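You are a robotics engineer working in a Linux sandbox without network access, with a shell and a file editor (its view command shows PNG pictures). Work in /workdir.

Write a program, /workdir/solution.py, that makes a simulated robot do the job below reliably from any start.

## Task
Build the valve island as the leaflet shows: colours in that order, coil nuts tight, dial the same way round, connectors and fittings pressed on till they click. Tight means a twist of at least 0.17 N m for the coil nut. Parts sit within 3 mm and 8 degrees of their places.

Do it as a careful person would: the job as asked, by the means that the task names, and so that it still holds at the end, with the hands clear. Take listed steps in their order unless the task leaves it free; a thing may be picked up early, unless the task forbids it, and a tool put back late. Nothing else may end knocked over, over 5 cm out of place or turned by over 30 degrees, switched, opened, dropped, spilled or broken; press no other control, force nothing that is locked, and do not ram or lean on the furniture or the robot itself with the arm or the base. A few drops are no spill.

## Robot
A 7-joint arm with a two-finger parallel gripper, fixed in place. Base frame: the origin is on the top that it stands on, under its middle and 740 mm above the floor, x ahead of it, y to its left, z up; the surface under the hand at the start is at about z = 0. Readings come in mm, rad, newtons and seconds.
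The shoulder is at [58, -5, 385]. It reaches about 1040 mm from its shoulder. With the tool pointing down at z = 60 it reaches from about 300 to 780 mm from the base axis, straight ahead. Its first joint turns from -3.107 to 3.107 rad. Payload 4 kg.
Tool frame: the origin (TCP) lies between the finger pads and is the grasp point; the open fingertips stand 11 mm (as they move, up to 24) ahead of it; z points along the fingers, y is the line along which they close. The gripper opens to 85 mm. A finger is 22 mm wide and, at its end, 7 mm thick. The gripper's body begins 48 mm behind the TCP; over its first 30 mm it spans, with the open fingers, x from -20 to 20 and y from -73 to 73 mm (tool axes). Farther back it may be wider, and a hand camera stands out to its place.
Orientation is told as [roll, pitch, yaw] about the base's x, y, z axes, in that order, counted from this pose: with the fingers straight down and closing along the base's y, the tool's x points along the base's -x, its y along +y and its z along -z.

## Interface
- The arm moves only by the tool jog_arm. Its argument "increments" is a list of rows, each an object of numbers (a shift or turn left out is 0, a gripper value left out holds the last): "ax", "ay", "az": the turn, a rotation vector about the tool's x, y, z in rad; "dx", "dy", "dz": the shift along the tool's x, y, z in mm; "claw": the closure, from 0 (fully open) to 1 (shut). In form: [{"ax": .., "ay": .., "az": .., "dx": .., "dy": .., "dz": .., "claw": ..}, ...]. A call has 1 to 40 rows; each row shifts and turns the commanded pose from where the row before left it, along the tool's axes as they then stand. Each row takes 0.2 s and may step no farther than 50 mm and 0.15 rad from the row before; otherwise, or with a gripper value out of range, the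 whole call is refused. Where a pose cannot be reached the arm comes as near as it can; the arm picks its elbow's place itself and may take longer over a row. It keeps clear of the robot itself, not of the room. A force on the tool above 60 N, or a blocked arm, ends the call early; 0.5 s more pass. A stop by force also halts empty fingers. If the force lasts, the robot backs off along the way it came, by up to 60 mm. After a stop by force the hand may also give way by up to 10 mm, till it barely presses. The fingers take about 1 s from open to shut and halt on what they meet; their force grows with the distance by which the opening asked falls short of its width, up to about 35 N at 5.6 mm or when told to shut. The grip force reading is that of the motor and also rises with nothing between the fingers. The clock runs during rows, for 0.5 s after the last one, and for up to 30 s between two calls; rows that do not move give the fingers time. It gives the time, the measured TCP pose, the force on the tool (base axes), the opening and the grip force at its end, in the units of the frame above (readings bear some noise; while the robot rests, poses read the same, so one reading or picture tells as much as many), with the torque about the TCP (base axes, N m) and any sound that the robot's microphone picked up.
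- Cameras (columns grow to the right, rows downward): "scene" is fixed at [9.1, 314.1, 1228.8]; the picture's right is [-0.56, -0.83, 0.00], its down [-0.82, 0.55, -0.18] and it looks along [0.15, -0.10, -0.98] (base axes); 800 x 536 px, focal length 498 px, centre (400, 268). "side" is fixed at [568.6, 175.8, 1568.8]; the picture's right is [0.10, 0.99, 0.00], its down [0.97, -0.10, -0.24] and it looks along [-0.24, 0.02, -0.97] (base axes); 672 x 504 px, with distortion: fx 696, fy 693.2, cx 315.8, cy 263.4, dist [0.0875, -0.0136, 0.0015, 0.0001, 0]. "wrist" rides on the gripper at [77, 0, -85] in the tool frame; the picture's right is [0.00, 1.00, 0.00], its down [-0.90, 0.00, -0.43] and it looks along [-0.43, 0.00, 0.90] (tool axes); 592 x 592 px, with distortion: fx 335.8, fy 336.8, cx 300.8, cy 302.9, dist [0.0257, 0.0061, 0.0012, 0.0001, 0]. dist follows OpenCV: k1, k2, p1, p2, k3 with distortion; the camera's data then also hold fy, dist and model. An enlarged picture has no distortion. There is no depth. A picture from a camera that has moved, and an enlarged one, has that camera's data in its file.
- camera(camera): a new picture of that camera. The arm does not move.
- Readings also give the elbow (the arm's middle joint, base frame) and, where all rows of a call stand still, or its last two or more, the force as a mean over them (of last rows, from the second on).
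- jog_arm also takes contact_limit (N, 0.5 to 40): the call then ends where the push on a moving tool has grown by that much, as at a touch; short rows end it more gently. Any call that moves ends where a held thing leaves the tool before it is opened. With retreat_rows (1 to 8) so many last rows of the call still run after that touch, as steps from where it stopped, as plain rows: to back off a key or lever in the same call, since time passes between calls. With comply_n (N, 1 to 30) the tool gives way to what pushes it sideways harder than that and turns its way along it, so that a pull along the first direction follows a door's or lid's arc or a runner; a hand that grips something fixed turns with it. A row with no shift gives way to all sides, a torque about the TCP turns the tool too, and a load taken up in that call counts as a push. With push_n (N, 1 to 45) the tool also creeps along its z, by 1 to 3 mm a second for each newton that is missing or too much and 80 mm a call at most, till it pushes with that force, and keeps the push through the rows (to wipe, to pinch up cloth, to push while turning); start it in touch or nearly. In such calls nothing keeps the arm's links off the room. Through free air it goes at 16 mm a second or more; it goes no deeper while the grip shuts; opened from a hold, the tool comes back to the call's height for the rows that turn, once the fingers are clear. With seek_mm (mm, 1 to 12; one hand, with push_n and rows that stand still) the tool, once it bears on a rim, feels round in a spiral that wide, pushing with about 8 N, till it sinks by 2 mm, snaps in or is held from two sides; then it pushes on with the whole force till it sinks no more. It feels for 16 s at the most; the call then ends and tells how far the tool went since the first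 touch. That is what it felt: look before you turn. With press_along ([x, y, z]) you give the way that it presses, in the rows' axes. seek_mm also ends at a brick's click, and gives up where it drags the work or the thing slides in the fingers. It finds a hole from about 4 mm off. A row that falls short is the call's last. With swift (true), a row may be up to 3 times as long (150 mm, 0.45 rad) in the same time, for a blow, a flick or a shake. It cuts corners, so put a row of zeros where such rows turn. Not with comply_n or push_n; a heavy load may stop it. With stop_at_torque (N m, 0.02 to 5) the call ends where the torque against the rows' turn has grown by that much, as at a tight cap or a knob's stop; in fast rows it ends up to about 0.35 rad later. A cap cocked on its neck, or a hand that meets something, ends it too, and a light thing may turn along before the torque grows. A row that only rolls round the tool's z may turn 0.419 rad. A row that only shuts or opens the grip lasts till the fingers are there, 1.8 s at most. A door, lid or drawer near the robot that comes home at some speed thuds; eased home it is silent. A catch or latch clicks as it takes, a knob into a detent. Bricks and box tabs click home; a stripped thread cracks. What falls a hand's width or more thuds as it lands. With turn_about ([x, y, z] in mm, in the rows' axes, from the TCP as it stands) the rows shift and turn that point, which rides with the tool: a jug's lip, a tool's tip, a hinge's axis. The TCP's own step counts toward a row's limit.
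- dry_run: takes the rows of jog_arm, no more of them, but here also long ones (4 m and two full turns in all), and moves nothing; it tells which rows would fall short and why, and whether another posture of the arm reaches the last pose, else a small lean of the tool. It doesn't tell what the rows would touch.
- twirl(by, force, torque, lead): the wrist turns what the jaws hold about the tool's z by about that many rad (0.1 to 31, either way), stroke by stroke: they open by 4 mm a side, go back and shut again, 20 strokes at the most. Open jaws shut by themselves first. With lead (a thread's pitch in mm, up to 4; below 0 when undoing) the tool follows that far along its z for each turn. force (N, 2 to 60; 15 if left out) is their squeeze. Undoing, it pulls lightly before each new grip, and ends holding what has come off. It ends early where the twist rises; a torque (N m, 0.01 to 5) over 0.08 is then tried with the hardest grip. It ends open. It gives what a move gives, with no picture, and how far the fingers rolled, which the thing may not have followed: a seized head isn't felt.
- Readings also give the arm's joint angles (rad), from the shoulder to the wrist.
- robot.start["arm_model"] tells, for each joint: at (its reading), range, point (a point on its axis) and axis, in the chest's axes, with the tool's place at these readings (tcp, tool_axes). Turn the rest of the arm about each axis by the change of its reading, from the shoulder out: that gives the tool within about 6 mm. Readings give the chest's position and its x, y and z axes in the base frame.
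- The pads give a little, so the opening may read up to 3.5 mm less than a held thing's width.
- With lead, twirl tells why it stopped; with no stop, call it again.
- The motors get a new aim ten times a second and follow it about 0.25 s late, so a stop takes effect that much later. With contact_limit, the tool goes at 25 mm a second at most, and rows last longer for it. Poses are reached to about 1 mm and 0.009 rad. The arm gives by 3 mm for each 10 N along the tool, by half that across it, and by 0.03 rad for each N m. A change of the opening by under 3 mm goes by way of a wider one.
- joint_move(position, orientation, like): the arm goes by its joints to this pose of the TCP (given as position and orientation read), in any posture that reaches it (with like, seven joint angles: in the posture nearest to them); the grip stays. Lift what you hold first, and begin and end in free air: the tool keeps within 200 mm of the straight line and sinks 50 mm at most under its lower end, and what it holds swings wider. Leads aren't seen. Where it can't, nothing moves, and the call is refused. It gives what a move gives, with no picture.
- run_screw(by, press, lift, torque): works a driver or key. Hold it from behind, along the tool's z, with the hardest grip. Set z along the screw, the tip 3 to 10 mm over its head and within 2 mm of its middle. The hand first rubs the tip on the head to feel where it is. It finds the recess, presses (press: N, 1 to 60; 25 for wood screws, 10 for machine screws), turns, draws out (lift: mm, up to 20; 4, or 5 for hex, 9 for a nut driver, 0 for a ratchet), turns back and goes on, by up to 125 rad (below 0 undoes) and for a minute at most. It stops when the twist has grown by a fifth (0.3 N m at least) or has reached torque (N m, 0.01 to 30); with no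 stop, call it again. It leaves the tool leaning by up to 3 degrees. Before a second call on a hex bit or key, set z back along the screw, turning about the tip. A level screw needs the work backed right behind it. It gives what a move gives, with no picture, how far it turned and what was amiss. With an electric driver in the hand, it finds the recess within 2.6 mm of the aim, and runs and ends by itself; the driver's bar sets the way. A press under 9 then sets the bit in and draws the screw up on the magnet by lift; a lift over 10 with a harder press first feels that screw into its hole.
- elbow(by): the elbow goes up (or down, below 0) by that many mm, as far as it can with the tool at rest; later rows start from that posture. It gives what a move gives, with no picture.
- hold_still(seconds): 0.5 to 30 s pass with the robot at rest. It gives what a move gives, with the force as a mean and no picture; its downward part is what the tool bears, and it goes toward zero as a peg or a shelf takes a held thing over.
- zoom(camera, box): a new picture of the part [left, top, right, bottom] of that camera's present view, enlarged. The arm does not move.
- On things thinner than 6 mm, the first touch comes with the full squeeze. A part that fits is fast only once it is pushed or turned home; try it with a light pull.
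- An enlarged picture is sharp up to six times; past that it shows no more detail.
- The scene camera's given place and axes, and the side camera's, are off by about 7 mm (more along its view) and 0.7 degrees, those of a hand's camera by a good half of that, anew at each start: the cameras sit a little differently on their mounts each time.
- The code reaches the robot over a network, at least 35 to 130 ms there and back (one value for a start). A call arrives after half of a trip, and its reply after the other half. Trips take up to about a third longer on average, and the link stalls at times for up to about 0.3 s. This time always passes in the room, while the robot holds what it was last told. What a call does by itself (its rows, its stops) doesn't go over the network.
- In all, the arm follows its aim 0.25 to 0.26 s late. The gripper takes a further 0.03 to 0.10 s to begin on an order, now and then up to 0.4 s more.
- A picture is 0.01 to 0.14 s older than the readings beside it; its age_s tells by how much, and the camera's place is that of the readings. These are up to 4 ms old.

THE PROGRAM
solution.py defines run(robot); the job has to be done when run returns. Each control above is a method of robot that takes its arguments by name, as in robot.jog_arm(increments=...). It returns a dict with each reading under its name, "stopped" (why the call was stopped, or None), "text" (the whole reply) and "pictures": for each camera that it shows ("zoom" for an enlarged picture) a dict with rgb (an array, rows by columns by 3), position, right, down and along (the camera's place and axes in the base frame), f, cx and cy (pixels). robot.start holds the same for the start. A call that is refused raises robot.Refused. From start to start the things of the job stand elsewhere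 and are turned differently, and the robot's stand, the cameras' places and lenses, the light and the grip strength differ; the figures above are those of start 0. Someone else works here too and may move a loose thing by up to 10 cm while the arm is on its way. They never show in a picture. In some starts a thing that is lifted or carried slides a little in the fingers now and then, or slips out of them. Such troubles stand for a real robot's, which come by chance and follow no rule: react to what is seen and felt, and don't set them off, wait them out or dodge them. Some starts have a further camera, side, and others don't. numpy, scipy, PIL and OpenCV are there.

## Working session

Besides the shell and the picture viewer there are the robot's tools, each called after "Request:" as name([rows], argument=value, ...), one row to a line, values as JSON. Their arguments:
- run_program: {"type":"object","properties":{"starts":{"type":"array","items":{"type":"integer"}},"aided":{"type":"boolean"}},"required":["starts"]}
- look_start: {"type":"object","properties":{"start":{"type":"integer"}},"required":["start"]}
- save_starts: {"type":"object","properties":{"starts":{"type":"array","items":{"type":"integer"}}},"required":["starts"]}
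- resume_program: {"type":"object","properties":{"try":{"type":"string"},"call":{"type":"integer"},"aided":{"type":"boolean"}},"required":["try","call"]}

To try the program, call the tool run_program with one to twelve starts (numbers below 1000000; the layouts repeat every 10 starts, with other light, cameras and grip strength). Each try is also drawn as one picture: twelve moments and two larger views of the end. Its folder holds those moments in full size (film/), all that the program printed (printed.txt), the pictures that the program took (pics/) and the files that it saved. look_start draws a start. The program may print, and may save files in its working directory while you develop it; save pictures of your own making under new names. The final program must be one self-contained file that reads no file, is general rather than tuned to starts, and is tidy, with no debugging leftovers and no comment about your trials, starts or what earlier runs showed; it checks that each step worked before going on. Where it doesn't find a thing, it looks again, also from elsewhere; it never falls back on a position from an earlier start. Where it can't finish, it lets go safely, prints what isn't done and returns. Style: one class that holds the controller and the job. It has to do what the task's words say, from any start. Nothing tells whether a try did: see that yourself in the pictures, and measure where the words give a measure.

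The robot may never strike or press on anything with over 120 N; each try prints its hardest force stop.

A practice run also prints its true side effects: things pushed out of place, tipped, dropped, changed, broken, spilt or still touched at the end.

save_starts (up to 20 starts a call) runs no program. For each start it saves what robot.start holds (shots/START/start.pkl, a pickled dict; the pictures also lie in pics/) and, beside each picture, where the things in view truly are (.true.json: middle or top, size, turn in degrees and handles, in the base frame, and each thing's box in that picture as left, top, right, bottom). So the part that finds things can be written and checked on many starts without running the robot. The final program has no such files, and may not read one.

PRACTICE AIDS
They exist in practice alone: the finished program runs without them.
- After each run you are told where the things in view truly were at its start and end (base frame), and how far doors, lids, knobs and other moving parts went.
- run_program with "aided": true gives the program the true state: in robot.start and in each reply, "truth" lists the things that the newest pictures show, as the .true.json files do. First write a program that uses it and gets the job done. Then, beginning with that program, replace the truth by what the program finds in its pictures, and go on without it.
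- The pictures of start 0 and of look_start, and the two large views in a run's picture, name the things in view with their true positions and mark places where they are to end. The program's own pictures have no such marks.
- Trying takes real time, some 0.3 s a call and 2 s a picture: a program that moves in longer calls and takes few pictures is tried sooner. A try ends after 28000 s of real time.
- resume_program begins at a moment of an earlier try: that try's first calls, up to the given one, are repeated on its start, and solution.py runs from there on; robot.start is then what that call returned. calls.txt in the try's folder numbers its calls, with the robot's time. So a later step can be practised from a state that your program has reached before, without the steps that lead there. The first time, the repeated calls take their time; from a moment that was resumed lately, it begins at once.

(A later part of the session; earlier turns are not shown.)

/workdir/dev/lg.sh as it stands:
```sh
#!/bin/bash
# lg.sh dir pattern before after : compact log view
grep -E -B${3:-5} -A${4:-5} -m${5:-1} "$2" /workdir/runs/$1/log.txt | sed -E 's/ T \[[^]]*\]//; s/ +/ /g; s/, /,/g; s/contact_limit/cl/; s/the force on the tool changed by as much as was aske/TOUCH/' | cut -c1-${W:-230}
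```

Request:
run_program(starts=[60,61,62,63,64,65,66,67,68,69,70,71])

```text
start 60: the program ran to its end; ended at 2248 s after 1156 calls; force stops 1, the hardest at 60 N; side effects: vi connector3 is still touched; picture: runs/027_start60/film.png
truly, at the start (base frame, mm): valve body middle [174.0, 583.0, 12.0], turned 109.0 degrees; solenoid coil middle [76.0, 306.0, 15.0], turned -141.0 degrees; valve body middle [519.0, 459.0, 12.0], turned -158.0 degrees; solenoid coil middle [365.0, 431.0, 15.0], turned -114.0 degrees; valve body middle [306.0, 654.0, 12.0], turned 171.0 degrees; solenoid coil middle [218.0, 440.0, 15.0], turned -40.0 degrees; valve body middle [373.0, 524.0, 12.0], turned -28.0 degrees; solenoid coil middle [424.0, 684.0, 15.0], turned 15.0 degrees; coil nut middle [379.0, -239.0, 7.0], turned 104.0 degrees; coil connector middle [178.0, 146.0, 13.0], turned -12.0 degrees; coil nut middle [489.0, -114.0, 7.0], turned -155.0 degrees; coil connector middle [68.0, -192.0, 13.0], turned 30.0 degrees; coil nut middle [222.0, -257.0, 7.0], turned 163.0 degrees; coil connector middle [407.0, -49.0, 13.0], turned -68.0 degrees; coil nut middle [322.0, -290.0, 7.0], turned 68.0 degrees; coil connector middle [157.0, -175.0, 13.0], turned 78.0 degrees
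truly, at the end (base frame, mm): valve body middle [288.0, 310.0, 50.0], turned -90.0 degrees; solenoid coil middle [287.0, 310.0, 77.0], turned -90.0 degrees; valve body middle [287.0, 256.0, 50.0], turned -90.0 degrees; solenoid coil middle [287.0, 256.0, 77.0], turned -90.0 degrees; valve body middle [287.0, 202.0, 50.0], turned -90.0 degrees; solenoid coil middle [287.0, 202.0, 77.0], turned -91.0 degrees; valve body middle [287.0, 148.0, 50.0], turned -90.0 degrees; solenoid coil middle [287.0, 148.0, 77.0], turned -90.0 degrees; coil nut middle [302.0, 256.0, 99.0], turned 120.0 degrees; coil connector middle [265.0, 310.0, 90.0], turned -90.0 degrees; coil nut middle [302.0, 310.0, 99.0], turned 180.0 degrees; coil connector middle [68.0, -192.0, 13.0], turned 30.0 degrees; coil nut middle [302.0, 202.0, 99.0], turned -152.0 degrees; coil connector middle [265.0, 256.0, 89.0], turned -90.0 degrees; coil nut middle [302.0, 148.0, 99.0], turned 12.0 degrees; coil connector middle [306.0, 252.0, 299.0], turned -91.0 degrees
green body: it is no longer where it was seen
nut: it slipped out of the fingers
nut: the hand cannot get hold of it
nut: it slipped out of the fingers
connector: there is no free way for the arm
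Stopped: there is no free way for the arm. Not mounted: connector, connector, silencer, silencer, cap, gauge.
The hand stays where it is: there is no free way for the arm.

start 61: the program ran to its end; ended at 1847 s after 956 calls; force stops 0; side effects: none; picture: runs/027_start61/film.png
truly, at the start (base frame, mm): valve body middle [373.0, 597.0, 12.0], turned 51.0 degrees; solenoid coil middle [477.0, 467.0, 15.0], turned 96.0 degrees; valve body middle [271.0, 647.0, 12.0], turned -174.0 degrees; solenoid coil middle [250.0, 409.0, 15.0], turned -45.0 degrees; valve body middle [133.0, 429.0, 12.0], turned -152.0 degrees; solenoid coil middle [317.0, 323.0, 15.0], turned 85.0 degrees; valve body middle [413.0, 178.0, 12.0], turned 111.0 degrees; solenoid coil middle [369.0, 438.0, 15.0], turned 76.0 degrees; coil nut middle [168.0, -311.0, 7.0], turned -113.0 degrees; coil connector middle [463.0, -438.0, 13.0], turned -63.0 degrees; coil nut middle [447.0, -222.0, 7.0], turned 135.0 degrees; coil connector middle [448.0, 3.0, 13.0], turned -91.0 degrees; coil nut middle [260.0, -196.0, 7.0], turned 133.0 degrees; coil connector middle [385.0, -266.0, 13.0], turned 114.0 degrees; coil nut middle [376.0, -324.0, 7.0], turned -31.0 degrees; coil connector middle [147.0, -501.0, 13.0], turned -95.0 degrees
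truly, at the end (base frame, mm): valve body middle [287.0, 210.0, 50.0], turned -90.0 degrees; solenoid coil middle [287.0, 48.0, 77.0], turned -90.0 degrees; valve body middle [287.0, 156.0, 50.0], turned -90.0 degrees; solenoid coil middle [287.0, 156.0, 77.0], turned -90.0 degrees; valve body middle [287.0, 102.0, 50.0], turned -90.0 degrees; solenoid coil middle [287.0, 210.0, 77.0], turned -90.0 degrees; valve body middle [287.0, 48.0, 50.0], turned -90.0 degrees; solenoid coil middle [288.0, 102.0, 77.0], turned -90.0 degrees; coil nut middle [302.0, 156.0, 99.0], turned -56.0 degrees; coil connector middle [266.0, 102.0, 89.0], turned -90.0 degrees; coil nut middle [302.0, 102.0, 99.0], turned 147.0 degrees; coil connector middle [265.0, 210.0, 89.0], turned -90.0 degrees; coil nut middle [302.0, 210.0, 99.0], turned 160.0 degrees; coil connector middle [265.0, 156.0, 90.0], turned -90.0 degrees; coil nut middle [302.0, 48.0, 99.0], turned -3.0 degrees; coil connector middle [265.0, 48.0, 90.0], turned -90.0 degrees
The valve island is built.

start 62: the program ran to its end; ended at 2248 s after 1156 calls; force stops 0; side effects: none; picture: runs/027_start62/film.png
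truly, at the start (base frame, mm): valve body middle [135.0, 571.0, 12.0], turned -140.0 degrees; solenoid coil middle [377.0, 400.0, 15.0], turned -92.0 degrees; valve body middle [374.0, 489.0, 12.0], turned 57.0 degrees; solenoid coil middle [179.0, 403.0, 15.0], turned 6.0 degrees; valve body middle [208.0, 649.0, 12.0], turned -83.0 degrees; solenoid coil middle [559.0, 639.0, 15.0], turned 104.0 degrees; valve body middle [529.0, 447.0, 12.0], turned -50.0 degrees; solenoid coil middle [386.0, 197.0, 15.0], turned 72.0 degrees; coil nut middle [250.0, -146.0, 7.0], turned -127.0 degrees; coil connector middle [363.0, -226.0, 13.0], turned 16.0 degrees; coil nut middle [456.0, -271.0, 7.0], turned -129.0 degrees; coil connector middle [547.0, -243.0, 13.0], turned -93.0 degrees; coil nut middle [250.0, -208.0, 7.0], turned -76.0 degrees; coil connector middle [378.0, 108.0, 13.0], turned -3.0 degrees; coil nut middle [115.0, -276.0, 7.0], turned -43.0 degrees; coil connector middle [145.0, -33.0, 13.0], turned -30.0 degrees
truly, at the end (base frame, mm): valve body middle [287.0, 310.0, 50.0], turned -90.0 degrees; solenoid coil middle [287.0, 256.0, 77.0], turned -90.0 degrees; valve body middle [287.0, 256.0, 50.0], turned -90.0 degrees; solenoid coil middle [287.0, 202.0, 77.0], turned -90.0 degrees; valve body middle [287.0, 202.0, 50.0], turned -90.0 degrees; solenoid coil middle [287.0, 148.0, 77.0], turned -90.0 degrees; valve body middle [287.0, 148.0, 50.0], turned -90.0 degrees; solenoid coil middle [287.0, 310.0, 77.0], turned -90.0 degrees; coil nut middle [302.0, 310.0, 99.0], turned 159.0 degrees; coil connector middle [265.0, 202.0, 89.0], turned -90.0 degrees; coil nut middle [302.0, 202.0, 99.0], turned -115.0 degrees; coil connector middle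 [265.0, 148.0, 89.0], turned -90.0 degrees; coil nut middle [302.0, 256.0, 99.0], turned -50.0 degrees; coil connector middle [265.0, 256.0, 90.0], turned -90.0 degrees; coil nut middle [302.0, 148.0, 99.0], turned 60.0 degrees; coil connector middle [265.0, 310.0, 89.0], turned -90.0 degrees
blue body: it slipped out of the fingers
green body: it is no longer where it was seen
yellow body: it slipped out of the fingers
nut: it slipped out of the fingers
nut: it slipped out of the fingers
The valve island is built.

start 63: the program ran to its end; ended at 1920 s after 1015 calls; force stops 0; side effects: none; picture: runs/027_start63/film.png
truly, at the start (base frame, mm): valve body middle [199.0, 392.0, 12.0], turned 133.0 degrees; solenoid coil middle [247.0, 291.0, 15.0], turned -74.0 degrees; valve body middle [386.0, 63.0, 12.0], turned -42.0 degrees; solenoid coil middle [192.0, 71.0, 15.0], turned -175.0 degrees; valve body middle [133.0, 248.0, 12.0], turned 173.0 degrees; solenoid coil middle [406.0, -101.0, 15.0], turned 147.0 degrees; valve body middle [343.0, 189.0, 12.0], turned 43.0 degrees; solenoid coil middle [458.0, 361.0, 15.0], turned 20.0 degrees; coil nut middle [421.0, -223.0, 7.0], turned -54.0 degrees; coil connector middle [395.0, -313.0, 13.0], turned 6.0 degrees; coil nut middle [163.0, -497.0, 7.0], turned 102.0 degrees; coil connector middle [384.0, -559.0, 13.0], turned 138.0 degrees; coil nut middle [160.0, -290.0, 7.0], turned -49.0 degrees; coil connector middle [333.0, -383.0, 13.0], turned -111.0 degrees; coil nut middle [470.0, -392.0, 7.0], turned 23.0 degrees; coil connector middle [323.0, -638.0, 13.0], turned 3.0 degrees
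truly, at the end (base frame, mm): valve body middle [288.0, 10.0, 50.0], turned -90.0 degrees; solenoid coil middle [287.0, -44.0, 77.0], turned -90.0 degrees; valve body middle [287.0, -44.0, 50.0], turned -90.0 degrees; solenoid coil middle [287.0, -98.0, 77.0], turned -90.0 degrees; valve body middle [287.0, -98.0, 50.0], turned -90.0 degrees; solenoid coil middle [287.0, 10.0, 77.0], turned -90.0 degrees; valve body middle [287.0, -152.0, 50.0], turned -90.0 degrees; solenoid coil middle [287.0, -152.0, 77.0], turned -90.0 degrees; coil nut middle [302.0, 10.0, 99.0], turned -37.0 degrees; coil connector middle [265.0, 10.0, 90.0], turned -90.0 degrees; coil nut middle [302.0, -152.0, 99.0], turned 163.0 degrees; coil connector middle [265.0, -152.0, 89.0], turned -90.0 degrees; coil nut middle [302.0, -44.0, 99.0], turned 11.0 degrees; coil connector middle [265.0, -44.0, 89.0], turned -90.0 degrees; coil nut middle [302.0, -98.0, 99.0], turned 87.0 degrees; coil connector middle [265.0, -98.0, 90.0], turned -90.0 degrees
blue body: it is no longer where it was seen
The valve island is built.

start 64: the program ran to its end; ended at 1921 s after 1020 calls; force stops 0; side effects: none; picture: runs/027_start64/film.png
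truly, at the start (base frame, mm): valve body middle [241.0, 381.0, 12.0], turned 27.0 degrees; solenoid coil middle [158.0, 293.0, 15.0], turned 79.0 degrees; valve body middle [410.0, 257.0, 12.0], turned -167.0 degrees; solenoid coil middle [145.0, 473.0, 15.0], turned 73.0 degrees; valve body middle [281.0, 530.0, 12.0], turned 16.0 degrees; solenoid coil middle [396.0, 421.0, 15.0], turned -159.0 degrees; valve body middle [505.0, 519.0, 12.0], turned -171.0 degrees; solenoid coil middle [335.0, 334.0, 15.0], turned 125.0 degrees; coil nut middle [390.0, -33.0, 7.0], turned 97.0 degrees; coil connector middle [573.0, -219.0, 13.0], turned -54.0 degrees; coil nut middle [383.0, -116.0, 7.0], turned 163.0 degrees; coil connector middle [388.0, 42.0, 13.0], turned 74.0 degrees; coil nut middle [173.0, -309.0, 7.0], turned -89.0 degrees; coil connector middle [558.0, -371.0, 13.0], turned 129.0 degrees; coil nut middle [262.0, -377.0, 7.0], turned 36.0 degrees; coil connector middle [381.0, -193.0, 13.0], turned -61.0 degrees
truly, at the end (base frame, mm): valve body middle [287.0, 210.0, 50.0], turned -90.0 degrees; solenoid coil middle [287.0, 210.0, 77.0], turned -90.0 degrees; valve body middle [287.0, 156.0, 50.0], turned -90.0 degrees; solenoid coil middle [287.0, 48.0, 77.0], turned -90.0 degrees; valve body middle [287.0, 102.0, 50.0], turned -90.0 degrees; solenoid coil middle [287.0, 102.0, 77.0], turned -90.0 degrees; valve body middle [287.0, 48.0, 50.0], turned -90.0 degrees; solenoid coil middle [287.0, 156.0, 77.0], turned -90.0 degrees; coil nut middle [302.0, 210.0, 99.0], turned 84.0 degrees; coil connector middle [265.0, 102.0, 89.0], turned -90.0 degrees; coil nut middle [302.0, 156.0, 99.0], turned 162.0 degrees; coil connector middle [265.0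, 210.0, 89.0], turned -90.0 degrees; coil nut middle [302.0, 102.0, 99.0], turned -25.0 degrees; coil connector middle [265.0, 48.0, 90.0], turned -90.0 degrees; coil nut middle [302.0, 48.0, 99.0], turned 82.0 degrees; coil connector middle [265.0, 156.0, 90.0], turned -90.0 degrees
nut: it is no longer where it was seen
silencer: it lies badly in the fingers
The valve island is built.

start 65: the program ran to its end; ended at 1924 s after 1015 calls; force stops 0; side effects: none; picture: runs/027_start65/film.png
truly, at the start (base frame, mm): valve body middle [111.0, 525.0, 12.0], turned -78.0 degrees; solenoid coil middle [246.0, 516.0, 15.0], turned 9.0 degrees; valve body middle [373.0, 409.0, 12.0], turned -42.0 degrees; solenoid coil middle [482.0, 501.0, 15.0], turned -155.0 degrees; valve body middle [443.0, 257.0, 12.0], turned 31.0 degrees; solenoid coil middle [370.0, 75.0, 15.0], turned -175.0 degrees; solenoid coil middle [247.0, 383.0, 15.0], turned 119.0 degrees; coil nut middle [325.0, -459.0, 7.0], turned -172.0 degrees; coil connector middle [254.0, -219.0, 13.0], turned -6.0 degrees; coil nut middle [209.0, -127.0, 7.0], turned 149.0 degrees; coil connector middle [503.0, -484.0, 13.0], turned -65.0 degrees; coil nut middle [388.0, -392.0, 7.0], turned 132.0 degrees; coil connector middle [159.0, -431.0, 13.0], turned 176.0 degrees; coil nut middle [307.0, -235.0, 7.0], turned -35.0 degrees; coil connector middle [363.0, -256.0, 13.0], turned -24.0 degrees; bronze silencer middle [399.0, -94.0, 17.0], turned -42.0 degrees
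truly, at the end (base frame, mm): valve body middle [287.0, 160.0, 50.0], turned -90.0 degrees; solenoid coil middle [287.0, 52.0, 77.0], turned -90.0 degrees; valve body middle [287.0, 106.0, 50.0], turned -90.0 degrees; solenoid coil middle [287.0, -2.0, 77.0], turned -90.0 degrees; valve body middle [287.0, 52.0, 50.0], turned -90.0 degrees; solenoid coil middle [287.0, 160.0, 77.0], turned -90.0 degrees; valve body middle [287.0, -2.0, 50.0], turned -90.0 degrees; solenoid coil middle [287.0, 106.0, 77.0], turned -90.0 degrees; coil nut middle [302.0, 106.0, 99.0], turned -128.0 degrees; coil connector middle [265.0, 160.0, 89.0], turned -90.0 degrees; coil nut middle [302.0, 52.0, 99.0], turned 132.0 degrees; coil connector middle [265.0, -2.0, 90.0], turned -90.0 degrees; coil nut middle [302.0, -2.0, 99.0], turned 157.0 degrees; coil connector middle [265.0, 52.0, 90.0], turned -91.0 degrees; coil nut middle [302.0, 160.0, 99.0], turned -7.0 degrees; coil connector middle [265.0, 106.0, 90.0], turned -91.0 degrees
The valve island is built.

start 66: the program ran to its end; ended at 1998 s after 1060 calls; force stops 0; side effects: none; picture: runs/027_start66/film.png
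truly, at the start (base frame, mm): valve body middle [155.0, 518.0, 12.0], turned 129.0 degrees; solenoid coil middle [406.0, -20.0, 15.0], turned 84.0 degrees; valve body middle [407.0, 92.0, 12.0], turned 61.0 degrees; solenoid coil middle [91.0, 242.0, 15.0], turned -50.0 degrees; valve body middle [308.0, 442.0, 12.0], turned 64.0 degrees; solenoid coil middle [198.0, 370.0, 15.0], turned 116.0 degrees; valve body middle [609.0, 272.0, 12.0], turned 83.0 degrees; solenoid coil middle [321.0, 235.0, 15.0], turned 156.0 degrees; coil nut middle [363.0, -359.0, 7.0], turned 140.0 degrees; coil connector middle [415.0, -358.0, 13.0], turned 48.0 degrees; coil nut middle [153.0, -183.0, 7.0], turned 18.0 degrees; coil connector middle [514.0, -409.0, 13.0], turned -101.0 degrees; coil nut middle [273.0, -453.0, 7.0], turned 111.0 degrees; coil connector middle [111.0, -326.0, 13.0], turned -68.0 degrees; coil nut middle [120.0, -390.0, 7.0], turned 85.0 degrees; coil connector middle [409.0, -482.0, 13.0], turned -124.0 degrees
truly, at the end (base frame, mm): valve body middle [287.0, 110.0, 50.0], turned -90.0 degrees; solenoid coil middle [287.0, 110.0, 77.0], turned -90.0 degrees; valve body middle [288.0, 56.0, 50.0], turned -90.0 degrees; solenoid coil middle [287.0, 2.0, 77.0], turned -90.0 degrees; valve body middle [287.0, 2.0, 50.0], turned -90.0 degrees; solenoid coil middle [287.0, -52.0, 77.0], turned -90.0 degrees; valve body middle [287.0, -52.0, 50.0], turned -90.0 degrees; solenoid coil middle [287.0, 56.0, 77.0], turned -90.0 degrees; coil nut middle [302.0, -52.0, 99.0], turned 169.0 degrees; coil connector middle [265.0, 110.0, 89.0], turned -90.0 degrees; coil nut middle [302.0, 110.0, 99.0], turned -1.0 degrees; coil connector middle [265.0, 2.0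, 90.0], turned -90.0 degrees; coil nut middle [302.0, 2.0, 99.0], turned 155.0 degrees; coil connector middle [265.0, 56.0, 90.0], turned -90.0 degrees; coil nut middle [302.0, 56.0, 99.0], turned 146.0 degrees; coil connector middle [265.0, -52.0, 90.0], turned -89.0 degrees
coil: it is no longer where it was seen
The valve island is built.

start 67: the program ran to its end; ended at 2002 s after 1029 calls; force stops 0; side effects: none; picture: runs/027_start67/film.png
truly, at the start (base frame, mm): valve body middle [162.0, 608.0, 12.0], turned -40.0 degrees; solenoid coil middle [185.0, 409.0, 15.0], turned 160.0 degrees; valve body middle [159.0, 249.0, 12.0], turned 24.0 degrees; solenoid coil middle [290.0, 680.0, 15.0], turned -114.0 degrees; valve body middle [403.0, 611.0, 12.0], turned -95.0 degrees; solenoid coil middle [455.0, 536.0, 15.0], turned 6.0 degrees; valve body middle [322.0, 496.0, 12.0], turned -61.0 degrees; solenoid coil middle [428.0, 345.0, 15.0], turned 174.0 degrees; coil nut middle [258.0, -221.0, 7.0], turned -125.0 degrees; coil connector middle [416.0, 270.0, 13.0], turned -79.0 degrees; coil nut middle [278.0, -103.0, 7.0], turned -59.0 degrees; coil connector middle [505.0, -252.0, 13.0], turned -35.0 degrees; coil nut middle [567.0, -105.0, 7.0], turned 120.0 degrees; coil connector middle [286.0, -166.0, 13.0], turned -115.0 degrees; coil nut middle [347.0, -225.0, 7.0], turned 31.0 degrees; coil connector middle [456.0, -134.0, 13.0], turned -157.0 degrees
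truly, at the end (base frame, mm): valve body middle [287.0, 310.0, 50.0], turned -90.0 degrees; solenoid coil middle [287.0, 256.0, 77.0], turned -90.0 degrees; valve body middle [287.0, 256.0, 50.0], turned -90.0 degrees; solenoid coil middle [287.0, 148.0, 77.0], turned -90.0 degrees; valve body middle [288.0, 202.0, 50.0], turned -90.0 degrees; solenoid coil middle [287.0, 202.0, 77.0], turned -90.0 degrees; valve body middle [287.0, 148.0, 50.0], turned -90.0 degrees; solenoid coil middle [287.0, 310.0, 77.0], turned -90.0 degrees; coil nut middle [302.0, 202.0, 99.0], turned -95.0 degrees; coil connector middle [265.0, 310.0, 90.0], turned -90.0 degrees; coil nut middle [302.0, 310.0, 99.0], turned -74.0 degrees; coil connector middle [265.0, 148.0, 90.0], turned -91.0 degrees; coil nut middle [302.0, 256.0, 99.0], turned -138.0 degrees; coil connector middle [265.0, 256.0, 89.0], turned -90.0 degrees; coil nut middle [302.0, 148.0, 99.0], turned 60.0 degrees; coil connector middle [265.0, 201.0, 90.0], turned -90.0 degrees
The valve island is built.

start 68: the program ran to its end; ended at 2075 s after 1054 calls; force stops 0; side effects: none; picture: runs/027_start68/film.png
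truly, at the start (base frame, mm): valve body middle [533.0, 447.0, 12.0], turned -149.0 degrees; solenoid coil middle [428.0, 115.0, 15.0], turned -41.0 degrees; valve body middle [441.0, 368.0, 12.0], turned 60.0 degrees; solenoid coil middle [184.0, 300.0, 15.0], turned 131.0 degrees; valve body middle [157.0, 395.0, 12.0], turned -52.0 degrees; solenoid coil middle [331.0, 503.0, 15.0], turned -7.0 degrees; valve body middle [299.0, 399.0, 12.0], turned 153.0 degrees; solenoid coil middle [361.0, 651.0, 15.0], turned -120.0 degrees; coil nut middle [122.0, -268.0, 7.0], turned 59.0 degrees; coil connector middle [373.0, -252.0, 13.0], turned -126.0 degrees; coil nut middle [397.0, -162.0, 7.0], turned -177.0 degrees; coil connector middle [393.0, -90.0, 13.0], turned 155.0 degrees; coil nut middle [452.0, -377.0, 7.0], turned -173.0 degrees; coil connector middle [293.0, -254.0, 13.0], turned -143.0 degrees; coil nut middle [466.0, -292.0, 7.0], turned -116.0 degrees; coil connector middle [43.0, -171.0, 13.0], turned 125.0 degrees
truly, at the end (base frame, mm): valve body middle [288.0, 210.0, 50.0], turned -90.0 degrees; solenoid coil middle [287.0, 210.0, 77.0], turned -90.0 degrees; valve body middle [287.0, 156.0, 50.0], turned -90.0 degrees; solenoid coil middle [288.0, 156.0, 77.0], turned -90.0 degrees; valve body middle [287.0, 102.0, 50.0], turned -90.0 degrees; solenoid coil middle [287.0, 102.0, 77.0], turned -90.0 degrees; valve body middle [287.0, 48.0, 50.0], turned -90.0 degrees; solenoid coil middle [287.0, 48.0, 77.0], turned -90.0 degrees; coil nut middle [302.0, 156.0, 99.0], turned 119.0 degrees; coil connector middle [265.0, 48.0, 90.0], turned -90.0 degrees; coil nut middle [302.0, 210.0, 99.0], turned -164.0 degrees; coil connector middle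 [265.0, 210.0, 89.0], turned -90.0 degrees; coil nut middle [302.0, 48.0, 99.0], turned -146.0 degrees; coil connector middle [265.0, 102.0, 89.0], turned -90.0 degrees; coil nut middle [302.0, 102.0, 99.0], turned -125.0 degrees; coil connector middle [266.0, 156.0, 89.0], turned -90.0 degrees
connector: it slipped out of the fingers
connector: it slipped out of the fingers
The valve island is built.

start 69: the program ran to its end; ended at 1992 s after 1052 calls; force stops 0; side effects: none; picture: runs/027_start69/film.png
truly, at the start (base frame, mm): valve body middle [346.0, 618.0, 12.0], turned 134.0 degrees; solenoid coil middle [462.0, 420.0, 15.0], turned -31.0 degrees; valve body middle [191.0, 603.0, 12.0], turned -13.0 degrees; solenoid coil middle [142.0, 379.0, 15.0], turned 120.0 degrees; valve body middle [262.0, 424.0, 12.0], turned 8.0 degrees; solenoid coil middle [320.0, 429.0, 15.0], turned -5.0 degrees; valve body middle [542.0, 514.0, 12.0], turned 60.0 degrees; solenoid coil middle [314.0, 527.0, 15.0], turned -29.0 degrees; coil nut middle [63.0, -276.0, 7.0], turned 16.0 degrees; coil connector middle [179.0, 148.0, 13.0], turned -128.0 degrees; coil nut middle [402.0, 211.0, 7.0], turned 124.0 degrees; coil connector middle [141.0, -70.0, 13.0], turned 22.0 degrees; coil nut middle [424.0, -118.0, 7.0], turned -134.0 degrees; coil connector middle [310.0, -277.0, 13.0], turned -102.0 degrees; coil nut middle [321.0, -87.0, 7.0], turned -91.0 degrees; coil connector middle [383.0, 9.0, 13.0], turned -9.0 degrees
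truly, at the end (base frame, mm): valve body middle [288.0, 310.0, 50.0], turned -90.0 degrees; solenoid coil middle [287.0, 202.0, 77.0], turned -90.0 degrees; valve body middle [288.0, 256.0, 50.0], turned -90.0 degrees; solenoid coil middle [288.0, 310.0, 77.0], turned -90.0 degrees; valve body middle [288.0, 202.0, 50.0], turned -90.0 degrees; solenoid coil middle [287.0, 256.0, 77.0], turned -90.0 degrees; valve body middle [287.0, 148.0, 50.0], turned -90.0 degrees; solenoid coil middle [287.0, 148.0, 77.0], turned -90.0 degrees; coil nut middle [302.0, 148.0, 99.0], turned 90.0 degrees; coil connector middle [265.0, 256.0, 90.0], turned -90.0 degrees; coil nut middle [302.0, 310.0, 99.0], turned 80.0 degrees; coil connector middle [265.0, 148.0, 90.0], turned -90.0 degrees; coil nut middle [302.0, 202.0, 99.0], turned -134.0 degrees; coil connector middle [265.0, 202.0, 90.0], turned -90.0 degrees; coil nut middle [302.0, 256.0, 99.0], turned -91.0 degrees; coil connector middle [266.0, 310.0, 90.0], turned -90.0 degrees
connector: it is no longer where it was seen
The valve island is built.

start 70: the program ran to its end; ended at 2025 s after 1057 calls; force stops 0; side effects: none; picture: runs/027_start70/film.png
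truly, at the start (base frame, mm): valve body middle [174.0, 583.0, 12.0], turned 109.0 degrees; solenoid coil middle [76.0, 306.0, 15.0], turned -141.0 degrees; valve body middle [519.0, 459.0, 12.0], turned -158.0 degrees; solenoid coil middle [365.0, 431.0, 15.0], turned -114.0 degrees; valve body middle [306.0, 654.0, 12.0], turned 171.0 degrees; solenoid coil middle [218.0, 440.0, 15.0], turned -40.0 degrees; valve body middle [373.0, 524.0, 12.0], turned -28.0 degrees; solenoid coil middle [424.0, 684.0, 15.0], turned 15.0 degrees; coil nut middle [379.0, -239.0, 7.0], turned 104.0 degrees; coil connector middle [178.0, 146.0, 13.0], turned -12.0 degrees; coil nut middle [489.0, -114.0, 7.0], turned -155.0 degrees; coil connector middle [68.0, -192.0, 13.0], turned 30.0 degrees; coil nut middle [222.0, -257.0, 7.0], turned 163.0 degrees; coil connector middle [407.0, -49.0, 13.0], turned -68.0 degrees; coil nut middle [322.0, -290.0, 7.0], turned 68.0 degrees; coil connector middle [157.0, -175.0, 13.0], turned 78.0 degrees
truly, at the end (base frame, mm): valve body middle [287.0, 310.0, 50.0], turned -90.0 degrees; solenoid coil middle [287.0, 310.0, 77.0], turned -90.0 degrees; valve body middle [287.0, 256.0, 50.0], turned -90.0 degrees; solenoid coil middle [287.0, 256.0, 77.0], turned -90.0 degrees; valve body middle [288.0, 202.0, 50.0], turned -90.0 degrees; solenoid coil middle [287.0, 202.0, 77.0], turned -90.0 degrees; valve body middle [288.0, 148.0, 50.0], turned -90.0 degrees; solenoid coil middle [288.0, 148.0, 77.0], turned -90.0 degrees; coil nut middle [302.0, 256.0, 99.0], turned 118.0 degrees; coil connector middle [265.0, 310.0, 89.0], turned -90.0 degrees; coil nut middle [302.0, 310.0, 99.0], turned -174.0 degrees; coil connector middle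 [266.0, 148.0, 89.0], turned -90.0 degrees; coil nut middle [302.0, 202.0, 99.0], turned -155.0 degrees; coil connector middle [266.0, 256.0, 89.0], turned -90.0 degrees; coil nut middle [302.0, 148.0, 99.0], turned 94.0 degrees; coil connector middle [265.0, 202.0, 89.0], turned -90.0 degrees
blue body: it is no longer where it was seen
The valve island is built.

start 71: the program ran to its end; ended at 2309 s after 1241 calls; force stops 0; side effects: none; picture: runs/027_start71/film.png
truly, at the start (base frame, mm): valve body middle [373.0, 597.0, 12.0], turned 51.0 degrees; solenoid coil middle [477.0, 467.0, 15.0], turned 96.0 degrees; valve body middle [271.0, 648.0, 12.0], turned -174.0 degrees; solenoid coil middle [250.0, 409.0, 15.0], turned -45.0 degrees; valve body middle [133.0, 429.0, 12.0], turned -152.0 degrees; solenoid coil middle [317.0, 323.0, 15.0], turned 85.0 degrees; valve body middle [413.0, 178.0, 12.0], turned 111.0 degrees; solenoid coil middle [369.0, 438.0, 15.0], turned 76.0 degrees; coil nut middle [168.0, -311.0, 7.0], turned -113.0 degrees; coil connector middle [463.0, -438.0, 13.0], turned -63.0 degrees; coil nut middle [447.0, -222.0, 7.0], turned 135.0 degrees; coil connector middle [448.0, 3.0, 13.0], turned -91.0 degrees; coil nut middle [260.0, -196.0, 7.0], turned 133.0 degrees; coil connector middle [385.0, -266.0, 13.0], turned 114.0 degrees; coil nut middle [376.0, -324.0, 7.0], turned -31.0 degrees; coil connector middle [147.0, -501.0, 13.0], turned -95.0 degrees
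truly, at the end (base frame, mm): valve body middle [287.0, 210.0, 50.0], turned -90.0 degrees; solenoid coil middle [287.0, 102.0, 77.0], turned -90.0 degrees; valve body middle [287.0, 156.0, 50.0], turned -90.0 degrees; solenoid coil middle [287.0, 48.0, 77.0], turned -90.0 degrees; valve body middle [287.0, 102.0, 50.0], turned -90.0 degrees; solenoid coil middle [287.0, 210.0, 77.0], turned -90.0 degrees; valve body middle [287.0, 48.0, 50.0], turned -90.0 degrees; solenoid coil middle [287.0, 156.0, 77.0], turned -90.0 degrees; coil nut middle [302.0, 156.0, 99.0], turned -54.0 degrees; coil connector middle [265.0, 156.0, 90.0], turned -90.0 degrees; coil nut middle [302.0, 102.0, 99.0], turned 120.0 degrees; coil connector middle [265.0, 48.0, 90.0], turned -90.0 degrees; coil nut middle [302.0, 210.0, 99.0], turned 161.0 degrees; coil connector middle [266.0, 210.0, 89.0], turned -90.0 degrees; coil nut middle [302.0, 48.0, 99.0], turned -2.0 degrees; coil connector middle [266.0, 102.0, 90.0], turned -90.0 degrees
yellow body: it slipped out of the fingers
coil: it slipped out of the fingers
nut: it slipped out of the fingers
The valve island is built.
```

```bash
cd /workdir; grep -h "^calibrated" runs/027*/log.txt | cut -c1-110; W=210 dev/lg.sh 027_start60 "60 N" 8 3 1; echo; tail -32 runs/027_start60/log.txt | sed -E 's/ T \[[^]]*\]//; s/ +/ /g; s/, /,/g' | cut -c1-260
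```

```text
calibrated 50 [-5.87 -6.08 -0.11] [-3.05 -1.78 -2.48] [302.17 310.01   0.     0.     0.    -0.06] 0.0792993788
calibrated 53 [-1.09 -0.76  2.63] [-2.33 -1.02  4.31] [302.29 209.86   0.     0.     0.    -0.1 ] 0.0806234327
calibrated 53 [5.44 2.82 2.27] [-0.05 -1.66 -0.98] [301.97 310.1    0.     0.     0.     0.02] 0.1737091400469
calibrated 55 [-0.73 -2.25  6.19] [ 5.21  0.83 -1.07] [301.9    9.9    0.     0.     0.     0.08] 0.0778295234
calibrated 54 [-2.93  2.79 -5.59] [-6.6   5.29 -0.5 ] [301.89 209.91   0.     0.     0.     0.08] 0.0690215894
calibrated 54 [0.69 1.32 1.02] [-3.82  4.01  5.16] [302.01 159.89   0.     0.     0.    -0.07] 0.0455326244729
calibrated 57 [ 1.36 -3.8  -4.46] [ 5.93  1.96 -1.61] [301.96 110.     0.     0.     0.    -0.04] 0.0639085022
calibrated 53 [3.27 3.23 6.58] [-6.96  0.22  1.32] [301.97 309.95   0.     0.     0.     0.04] 0.0656654184326
calibrated 52 [-2.08  4.54  2.37] [-1.78 -3.23  0.07] [302.15 210.07   0.     0.     0.    -0.05] 0.0800969220
calibrated 52 [ 0.88 -3.05 -5.42] [ 1.91  2.01 -7.15] [302.06 309.81   0.     0.     0.     0.  ] 0.0632696795
calibrated 53 [ 0.04 -0.91  4.67] [ 1.45  0.5  -0.7 ] [301.97 310.01   0.     0.     0.    -0.01] 0.1372109053
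calibrated 51 [ 0.64 -9.05 -2.3 ] [ 1.76 -6.93 -1.71] [302.18 210.     0.     0.     0.     0.03] 0.0551438726
 1116 joint_move 0 t 2204.1 [304.7,-38.8,168.1] [-0.002,0.164,1.459] F [-0.2,0.1,-1.2] gap 22.1 34.4 q [0.22,0.39,0.23,2.47,0.24,0.32,-1.92] dq 0.02 
 1117 joint_move 0 t 2207.0 [263.3,201.5,169.8] [0.004,0.197,3.136] F [-0.1,-0.2,1.0] gap 22.1 34.2 q [1.09,0.39,0.18,2.47,0.49,0.2,-1.41] dq 0.04 
 1118 joint_move 0 t 2209.1 [263.8,201.2,133.3] [0.004,0.197,3.14] F [-0.8,-0.8,0.1] gap 22.1 34.5 q [1.18,0.53,0.31,2.51,0.11,0.0,-1.03] dq 0.10 
 1119 hold_still 0 {'seconds': 0.5} t 2210.2 [263.9,201.6,133.7] [0.002,0.197,3.14] F [0.3,-0.2,-0.8] gap 22.1 34.7 q [1.18,0.53,0.31,2.51,0.11,0.0,-1.03] 
in hand [ 0.52 -0.06 0.09 0.08 0.58 -0.03] 0.71 wide [-0.69 -0.27 -1.86 0.08 1.53 -0.01] 0.89 gap 22.1
 1121 jog_arm 3 {'cl': 6} t 2212.3 [263.9,202.1,120.8] [0.004,0.223,3.14] F [0.1,-0.1,0.2] gap 22.1 34.8 q [1.23,0.6,0.35,2.53,0.09,-0.08,-1.04] 
over [ 2.77 -0.2 -12.05 -0.13 -0.04 -0.08]
 1122 jog_arm 7 {'cl': 4} t 2213.7 [263.8,201.7,115.9] [0.002,0.223,3.14] F [0.5,0.1,-0.7] gap 22.1 34.5 q [1.23,0.61,0.34,2.53,0.08,-0.1,-1.04] stopped in row 4: TOUCH 
 1123 jog_arm 3 {'push_n': 14,'seek_mm': 4,'press_along': [-0.22,-0.0,0.98]} t 2217.2 [249.4,203.8,112.1] [0.017,0.216,-3.129] F [-5.3,-1.3,0.5] gap 23.0 34.8 q [1.28,0.63,0.33,2.54,0.01,-0.1,-1.02] stopped in 
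 1124 jog_arm 1 t 2219.4 [249.1,203.3,112.6] [0.0,0.229,3.138] F [-2.0,-2.3,2.1] gap 22.3 35.1 q [0.55,0.75,-0.68,2.53,-1.37,-0.66,0.3] stops so far: 1,the hardest at 60 N
 1125 jog_arm 1 t 2220.2 [249.1,203.3,112.5] [0.002,0.23,3.138] F [-2.3,-3.2,3.9] gap 22.3 34.6 q [0.52,0.77,-0.72,2.53,-1.39,-0.69,0.31] stops so far: 1,the hardest at 60 N
 1126 jog_arm 1 t 2220.9 [249.2,203.4,112.7] [0.0,0.234,3.138] F [-3.1,-3.6,10.7] gap 22.3 34.5 q [0.5,0.79,-0.76,2.53,-1.39,-0.73,0.31] stops so far: 1,the hardest at 60 N

 1130 jog_arm 1 t 2223.9 [249.3,203.3,111.1] [0.0,0.239,3.138] F [-3.7,-4.5,18.7] gap 22.3 34.6 q [0.43,0.87,-0.9,2.53,-1.41,-0.87,0.32] stops so far: 1,the hardest at 60 N
 1131 jog_arm 1 t 2224.7 [249.4,203.1,110.7] [0.0,0.241,3.138] F [-3.3,-6.3,19.9] gap 22.3 34.0 q [0.41,0.89,-0.93,2.53,-1.41,-0.9,0.32] stops so far: 1,the hardest at 60 N
 1132 jog_arm 1 t 2225.4 [249.5,202.8,110.6] [-0.002,0.241,3.138] F [-3.3,-4.3,24.4] gap 22.0 35.4 q [0.4,0.91,-0.95,2.54,-1.41,-0.92,0.32] stops so far: 1,the hardest at 60 N
fastened False 2.2 [-3.3,-4.3,24.4]
 1133 jog_arm 10 t 2228.0 [260.6,203.5,133.5] [-0.003,0.218,3.142] F [-6.5,-0.4,-1.6] gap 22.0 34.9 q [0.3,0.81,-1.0,2.49,-1.55,-0.84,0.53] stops so far: 1,the hardest at 60 N
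 1134 hold_still 0 {'seconds': 0.5} t 2229.1 [260.6,203.6,133.7] [-0.003,0.22,3.142] F [-6.8,-0.1,-1.6] gap 22.0 34.8 q [0.3,0.81,-1.0,2.49,-1.56,-0.84,0.53] stops so far: 1,the hardest at 60 N
in hand [-0.34 0.3 -0.1 -0.04 -0.17 0.05] 0.24 wide [ 13.7 -0.14 -0.27 -0.2 -14.03 -0.13] 0.85 gap 22.0
 1136 joint_move 0 t 2231.6 [261.0,203.6,170.7] [-0.003,0.222,3.14] F [-1.1,-0.2,-0.2] gap 22.0 35.2 q [0.24,0.64,-1.04,2.46,-1.78,-0.76,0.75] dq 0.01 stops so far: 1,the hardest at 60 N
 REFUSED 1137 joint_move {'position': [258.6662819499645,201.87647105996263,169.9999669175295],'orientation': [-0.0017863242655471456,-0.021171675359058506,3.1405285194039267],'like': [0.7534679131140155,0.4128002786036685,-0.023054586303492074,2.3404771022638
 1138 joint_move 0 t 2234.2 [260.8,202.8,260.1] [-0.004,0.216,3.138] F [0.7,0.5,-1.0] gap 22.0 34.6 q [-0.11,0.38,-1.36,2.32,-2.32,-0.84,1.32] dq 0.01 stops so far: 1,the hardest at 60 N
 REFUSED 1139 joint_move {'position': [308.7004192779178,394.8337226833219,305.85418426132264],'orientation': [-0.6307444769434816,0.2726434609568036,3.083988332477335],'like': [0.32531741043635165,0.27642924078712217,-0.6852098647684659,2.2698870666303037,-1.
 REFUSED 1140 joint_move {'position': [429.0049335800732,321.0449370475297,262.5015254438635],'orientation': [-0.4639541064938628,0.44140449336331455,3.1404962118550843],'like': [0.1044345826669779,0.44556014811196043,-0.6790652506321962,2.219752265011843,-1.1
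 REFUSED 1141 joint_move {'position': [421.7565937743151,360.54377842787653,316.91276628254843],'orientation': [-0.5753885177578539,0.4730974139948936,-3.1118896047157243],'like': [0.10439538890883508,0.3500895665611924,-0.6791113440897195,2.16580494455245,-1.
 REFUSED 1142 joint_move {'position': [328.2514636040205,349.0936744384835,247.5423832359458],'orientation': [-0.5022306524413294,0.2821361910297273,3.029340190117513],'like': [0.32073395655700776,0.39840013930183427,-0.6905272931517461,2.331738551131939,-1.16
 REFUSED 1143 joint_move {'position': [309.7319366264057,394.71816708399405,305.5426409112637],'orientation': [-0.6308488471939366,0.2729149460792104,3.0825809540651865],'like': [0.31984808051729746,0.27951927318931136,-0.6903671656426469,2.2691714103782017,-1
PRINT connector: there is no free way for the arm
 REFUSED 1144 joint_move {'position': [539.6201144891097,-7.612291396375667,239.01826951788638],'orientation': [-0.410953477651665,0.4299432865600501,2.4479590050451545],'like': [-0.6046127918467801,0.49501292185381135,-0.6795594200561514,2.236321431140897,-1.
 REFUSED 1145 joint_move {'position': [555.3942285761043,21.49251720763725,285.49071321857866],'orientation': [-0.5035458480904221,0.4604906748273696,2.474727685342095],'like': [-0.6046842327389166,0.3981287009653912,-0.679630389942512,2.202837043232976,-1.158
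 1146 joint_move 0 t 2240.9 [294.6,251.6,319.9] [-0.007,0.215,3.137] F [0.4,0.2,-0.3] gap 22.0 34.9 q [-0.1,0.44,-1.42,2.05,-2.4,-1.08,1.47] dq 0.01 stops so far: 1,the hardest at 60 N
 REFUSED 1147 joint_move {'position': [650.2314758989377,42.587985476580414,412.7806383623573],'orientation': [-0.7076443929511443,0.6655141651754204,2.4141239527892386],'like': [-0.5940874659438984,0.32576630096884085,-0.7078714557830408,1.97995697494534,-1.2
 REFUSED 1148 joint_move {'position': [636.4759123622525,16.06538867556749,368.81015788251625],'orientation': [-0.6181677353449911,0.6386358935457013,2.40323317504865],'like': [-0.5991949113695004,0.3737507068042537,-0.7111221941031907,2.0338507791746645,-1.20
 REFUSED 1149 joint_move {'position': [612.1513559774286,131.58338042840106,334.68567043339834],'orientation': [-0.5596921015069567,0.6109199118903259,2.6097596098511446],'like': [-0.35010012344241437,0.4251830147997749,-0.7106082893767348,2.064697761760506,-1
 REFUSED 1150 joint_move {'position': [623.9426894120721,183.20286032679195,412.8172297942767],'orientation': [-0.721048128169148,0.6526935451080678,2.6316761401290893],'like': [-0.3500946916897696,0.32871255172877245,-0.7105945536606831,1.9782339203919634,-1.
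PRINT Stopped: there is no free way for the arm. Not mounted: connector,connector,silencer,silencer,cap,gauge.
 REFUSED 1151 joint_move {'position': [625.7412511768541,-5.348253928101244,333.7949505189073],'orientation': [-0.5464106455465129,0.6176373402711515,2.39307236064094],'like': [-0.5991842327389165,0.4236287009653912,-0.711130389942512,2.0678370432329762,-1.202
 REFUSED 1152 joint_move {'position': [649.672949809541,41.93207133298638,412.12954184867374],'orientation': [-0.7076212582907437,0.6634282799909093,2.4142476716288543],'like': [-0.5991847944797911,0.32663146326520986,-0.7110841480760776,1.9811681183243242,-1.
 REFUSED 1153 joint_move {'position': [623.9426894120721,183.20286032679195,412.8172297942767],'orientation': [-0.721048128169148,0.6526935451080678,2.6316761401290893],'like': [-0.3500946916897696,0.32871255172877245,-0.7105945536606831,1.9782339203919634,-1.
 REFUSED 1154 joint_move {'position': [636.4759123622525,16.06538867556749,368.81015788251625],'orientation': [-0.6181677353449911,0.6386358935457013,2.40323317504865],'like': [-0.5991949113695004,0.3737507068042537,-0.7111221941031907,2.0338507791746645,-1.20
 REFUSED 1155 joint_move {'position': [612.1513559774286,131.58338042840106,334.68567043339834],'orientation': [-0.5596921015069567,0.6109199118903259,2.6097596098511446],'like': [-0.35010012344241437,0.4251830147997749,-0.7106082893767348,2.064697761760506,-1
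 REFUSED 1156 joint_move {'position': [623.9426894120721,183.20286032679195,412.8172297942767],'orientation': [-0.721048128169148,0.6526935451080678,2.6316761401290893],'like': [-0.3500946916897696,0.32871255172877245,-0.7105945536606831,1.9782339203919634,-1.
PRINT The hand stays where it is: there is no free way for the arm.
real seconds 2508 cpu 118
```

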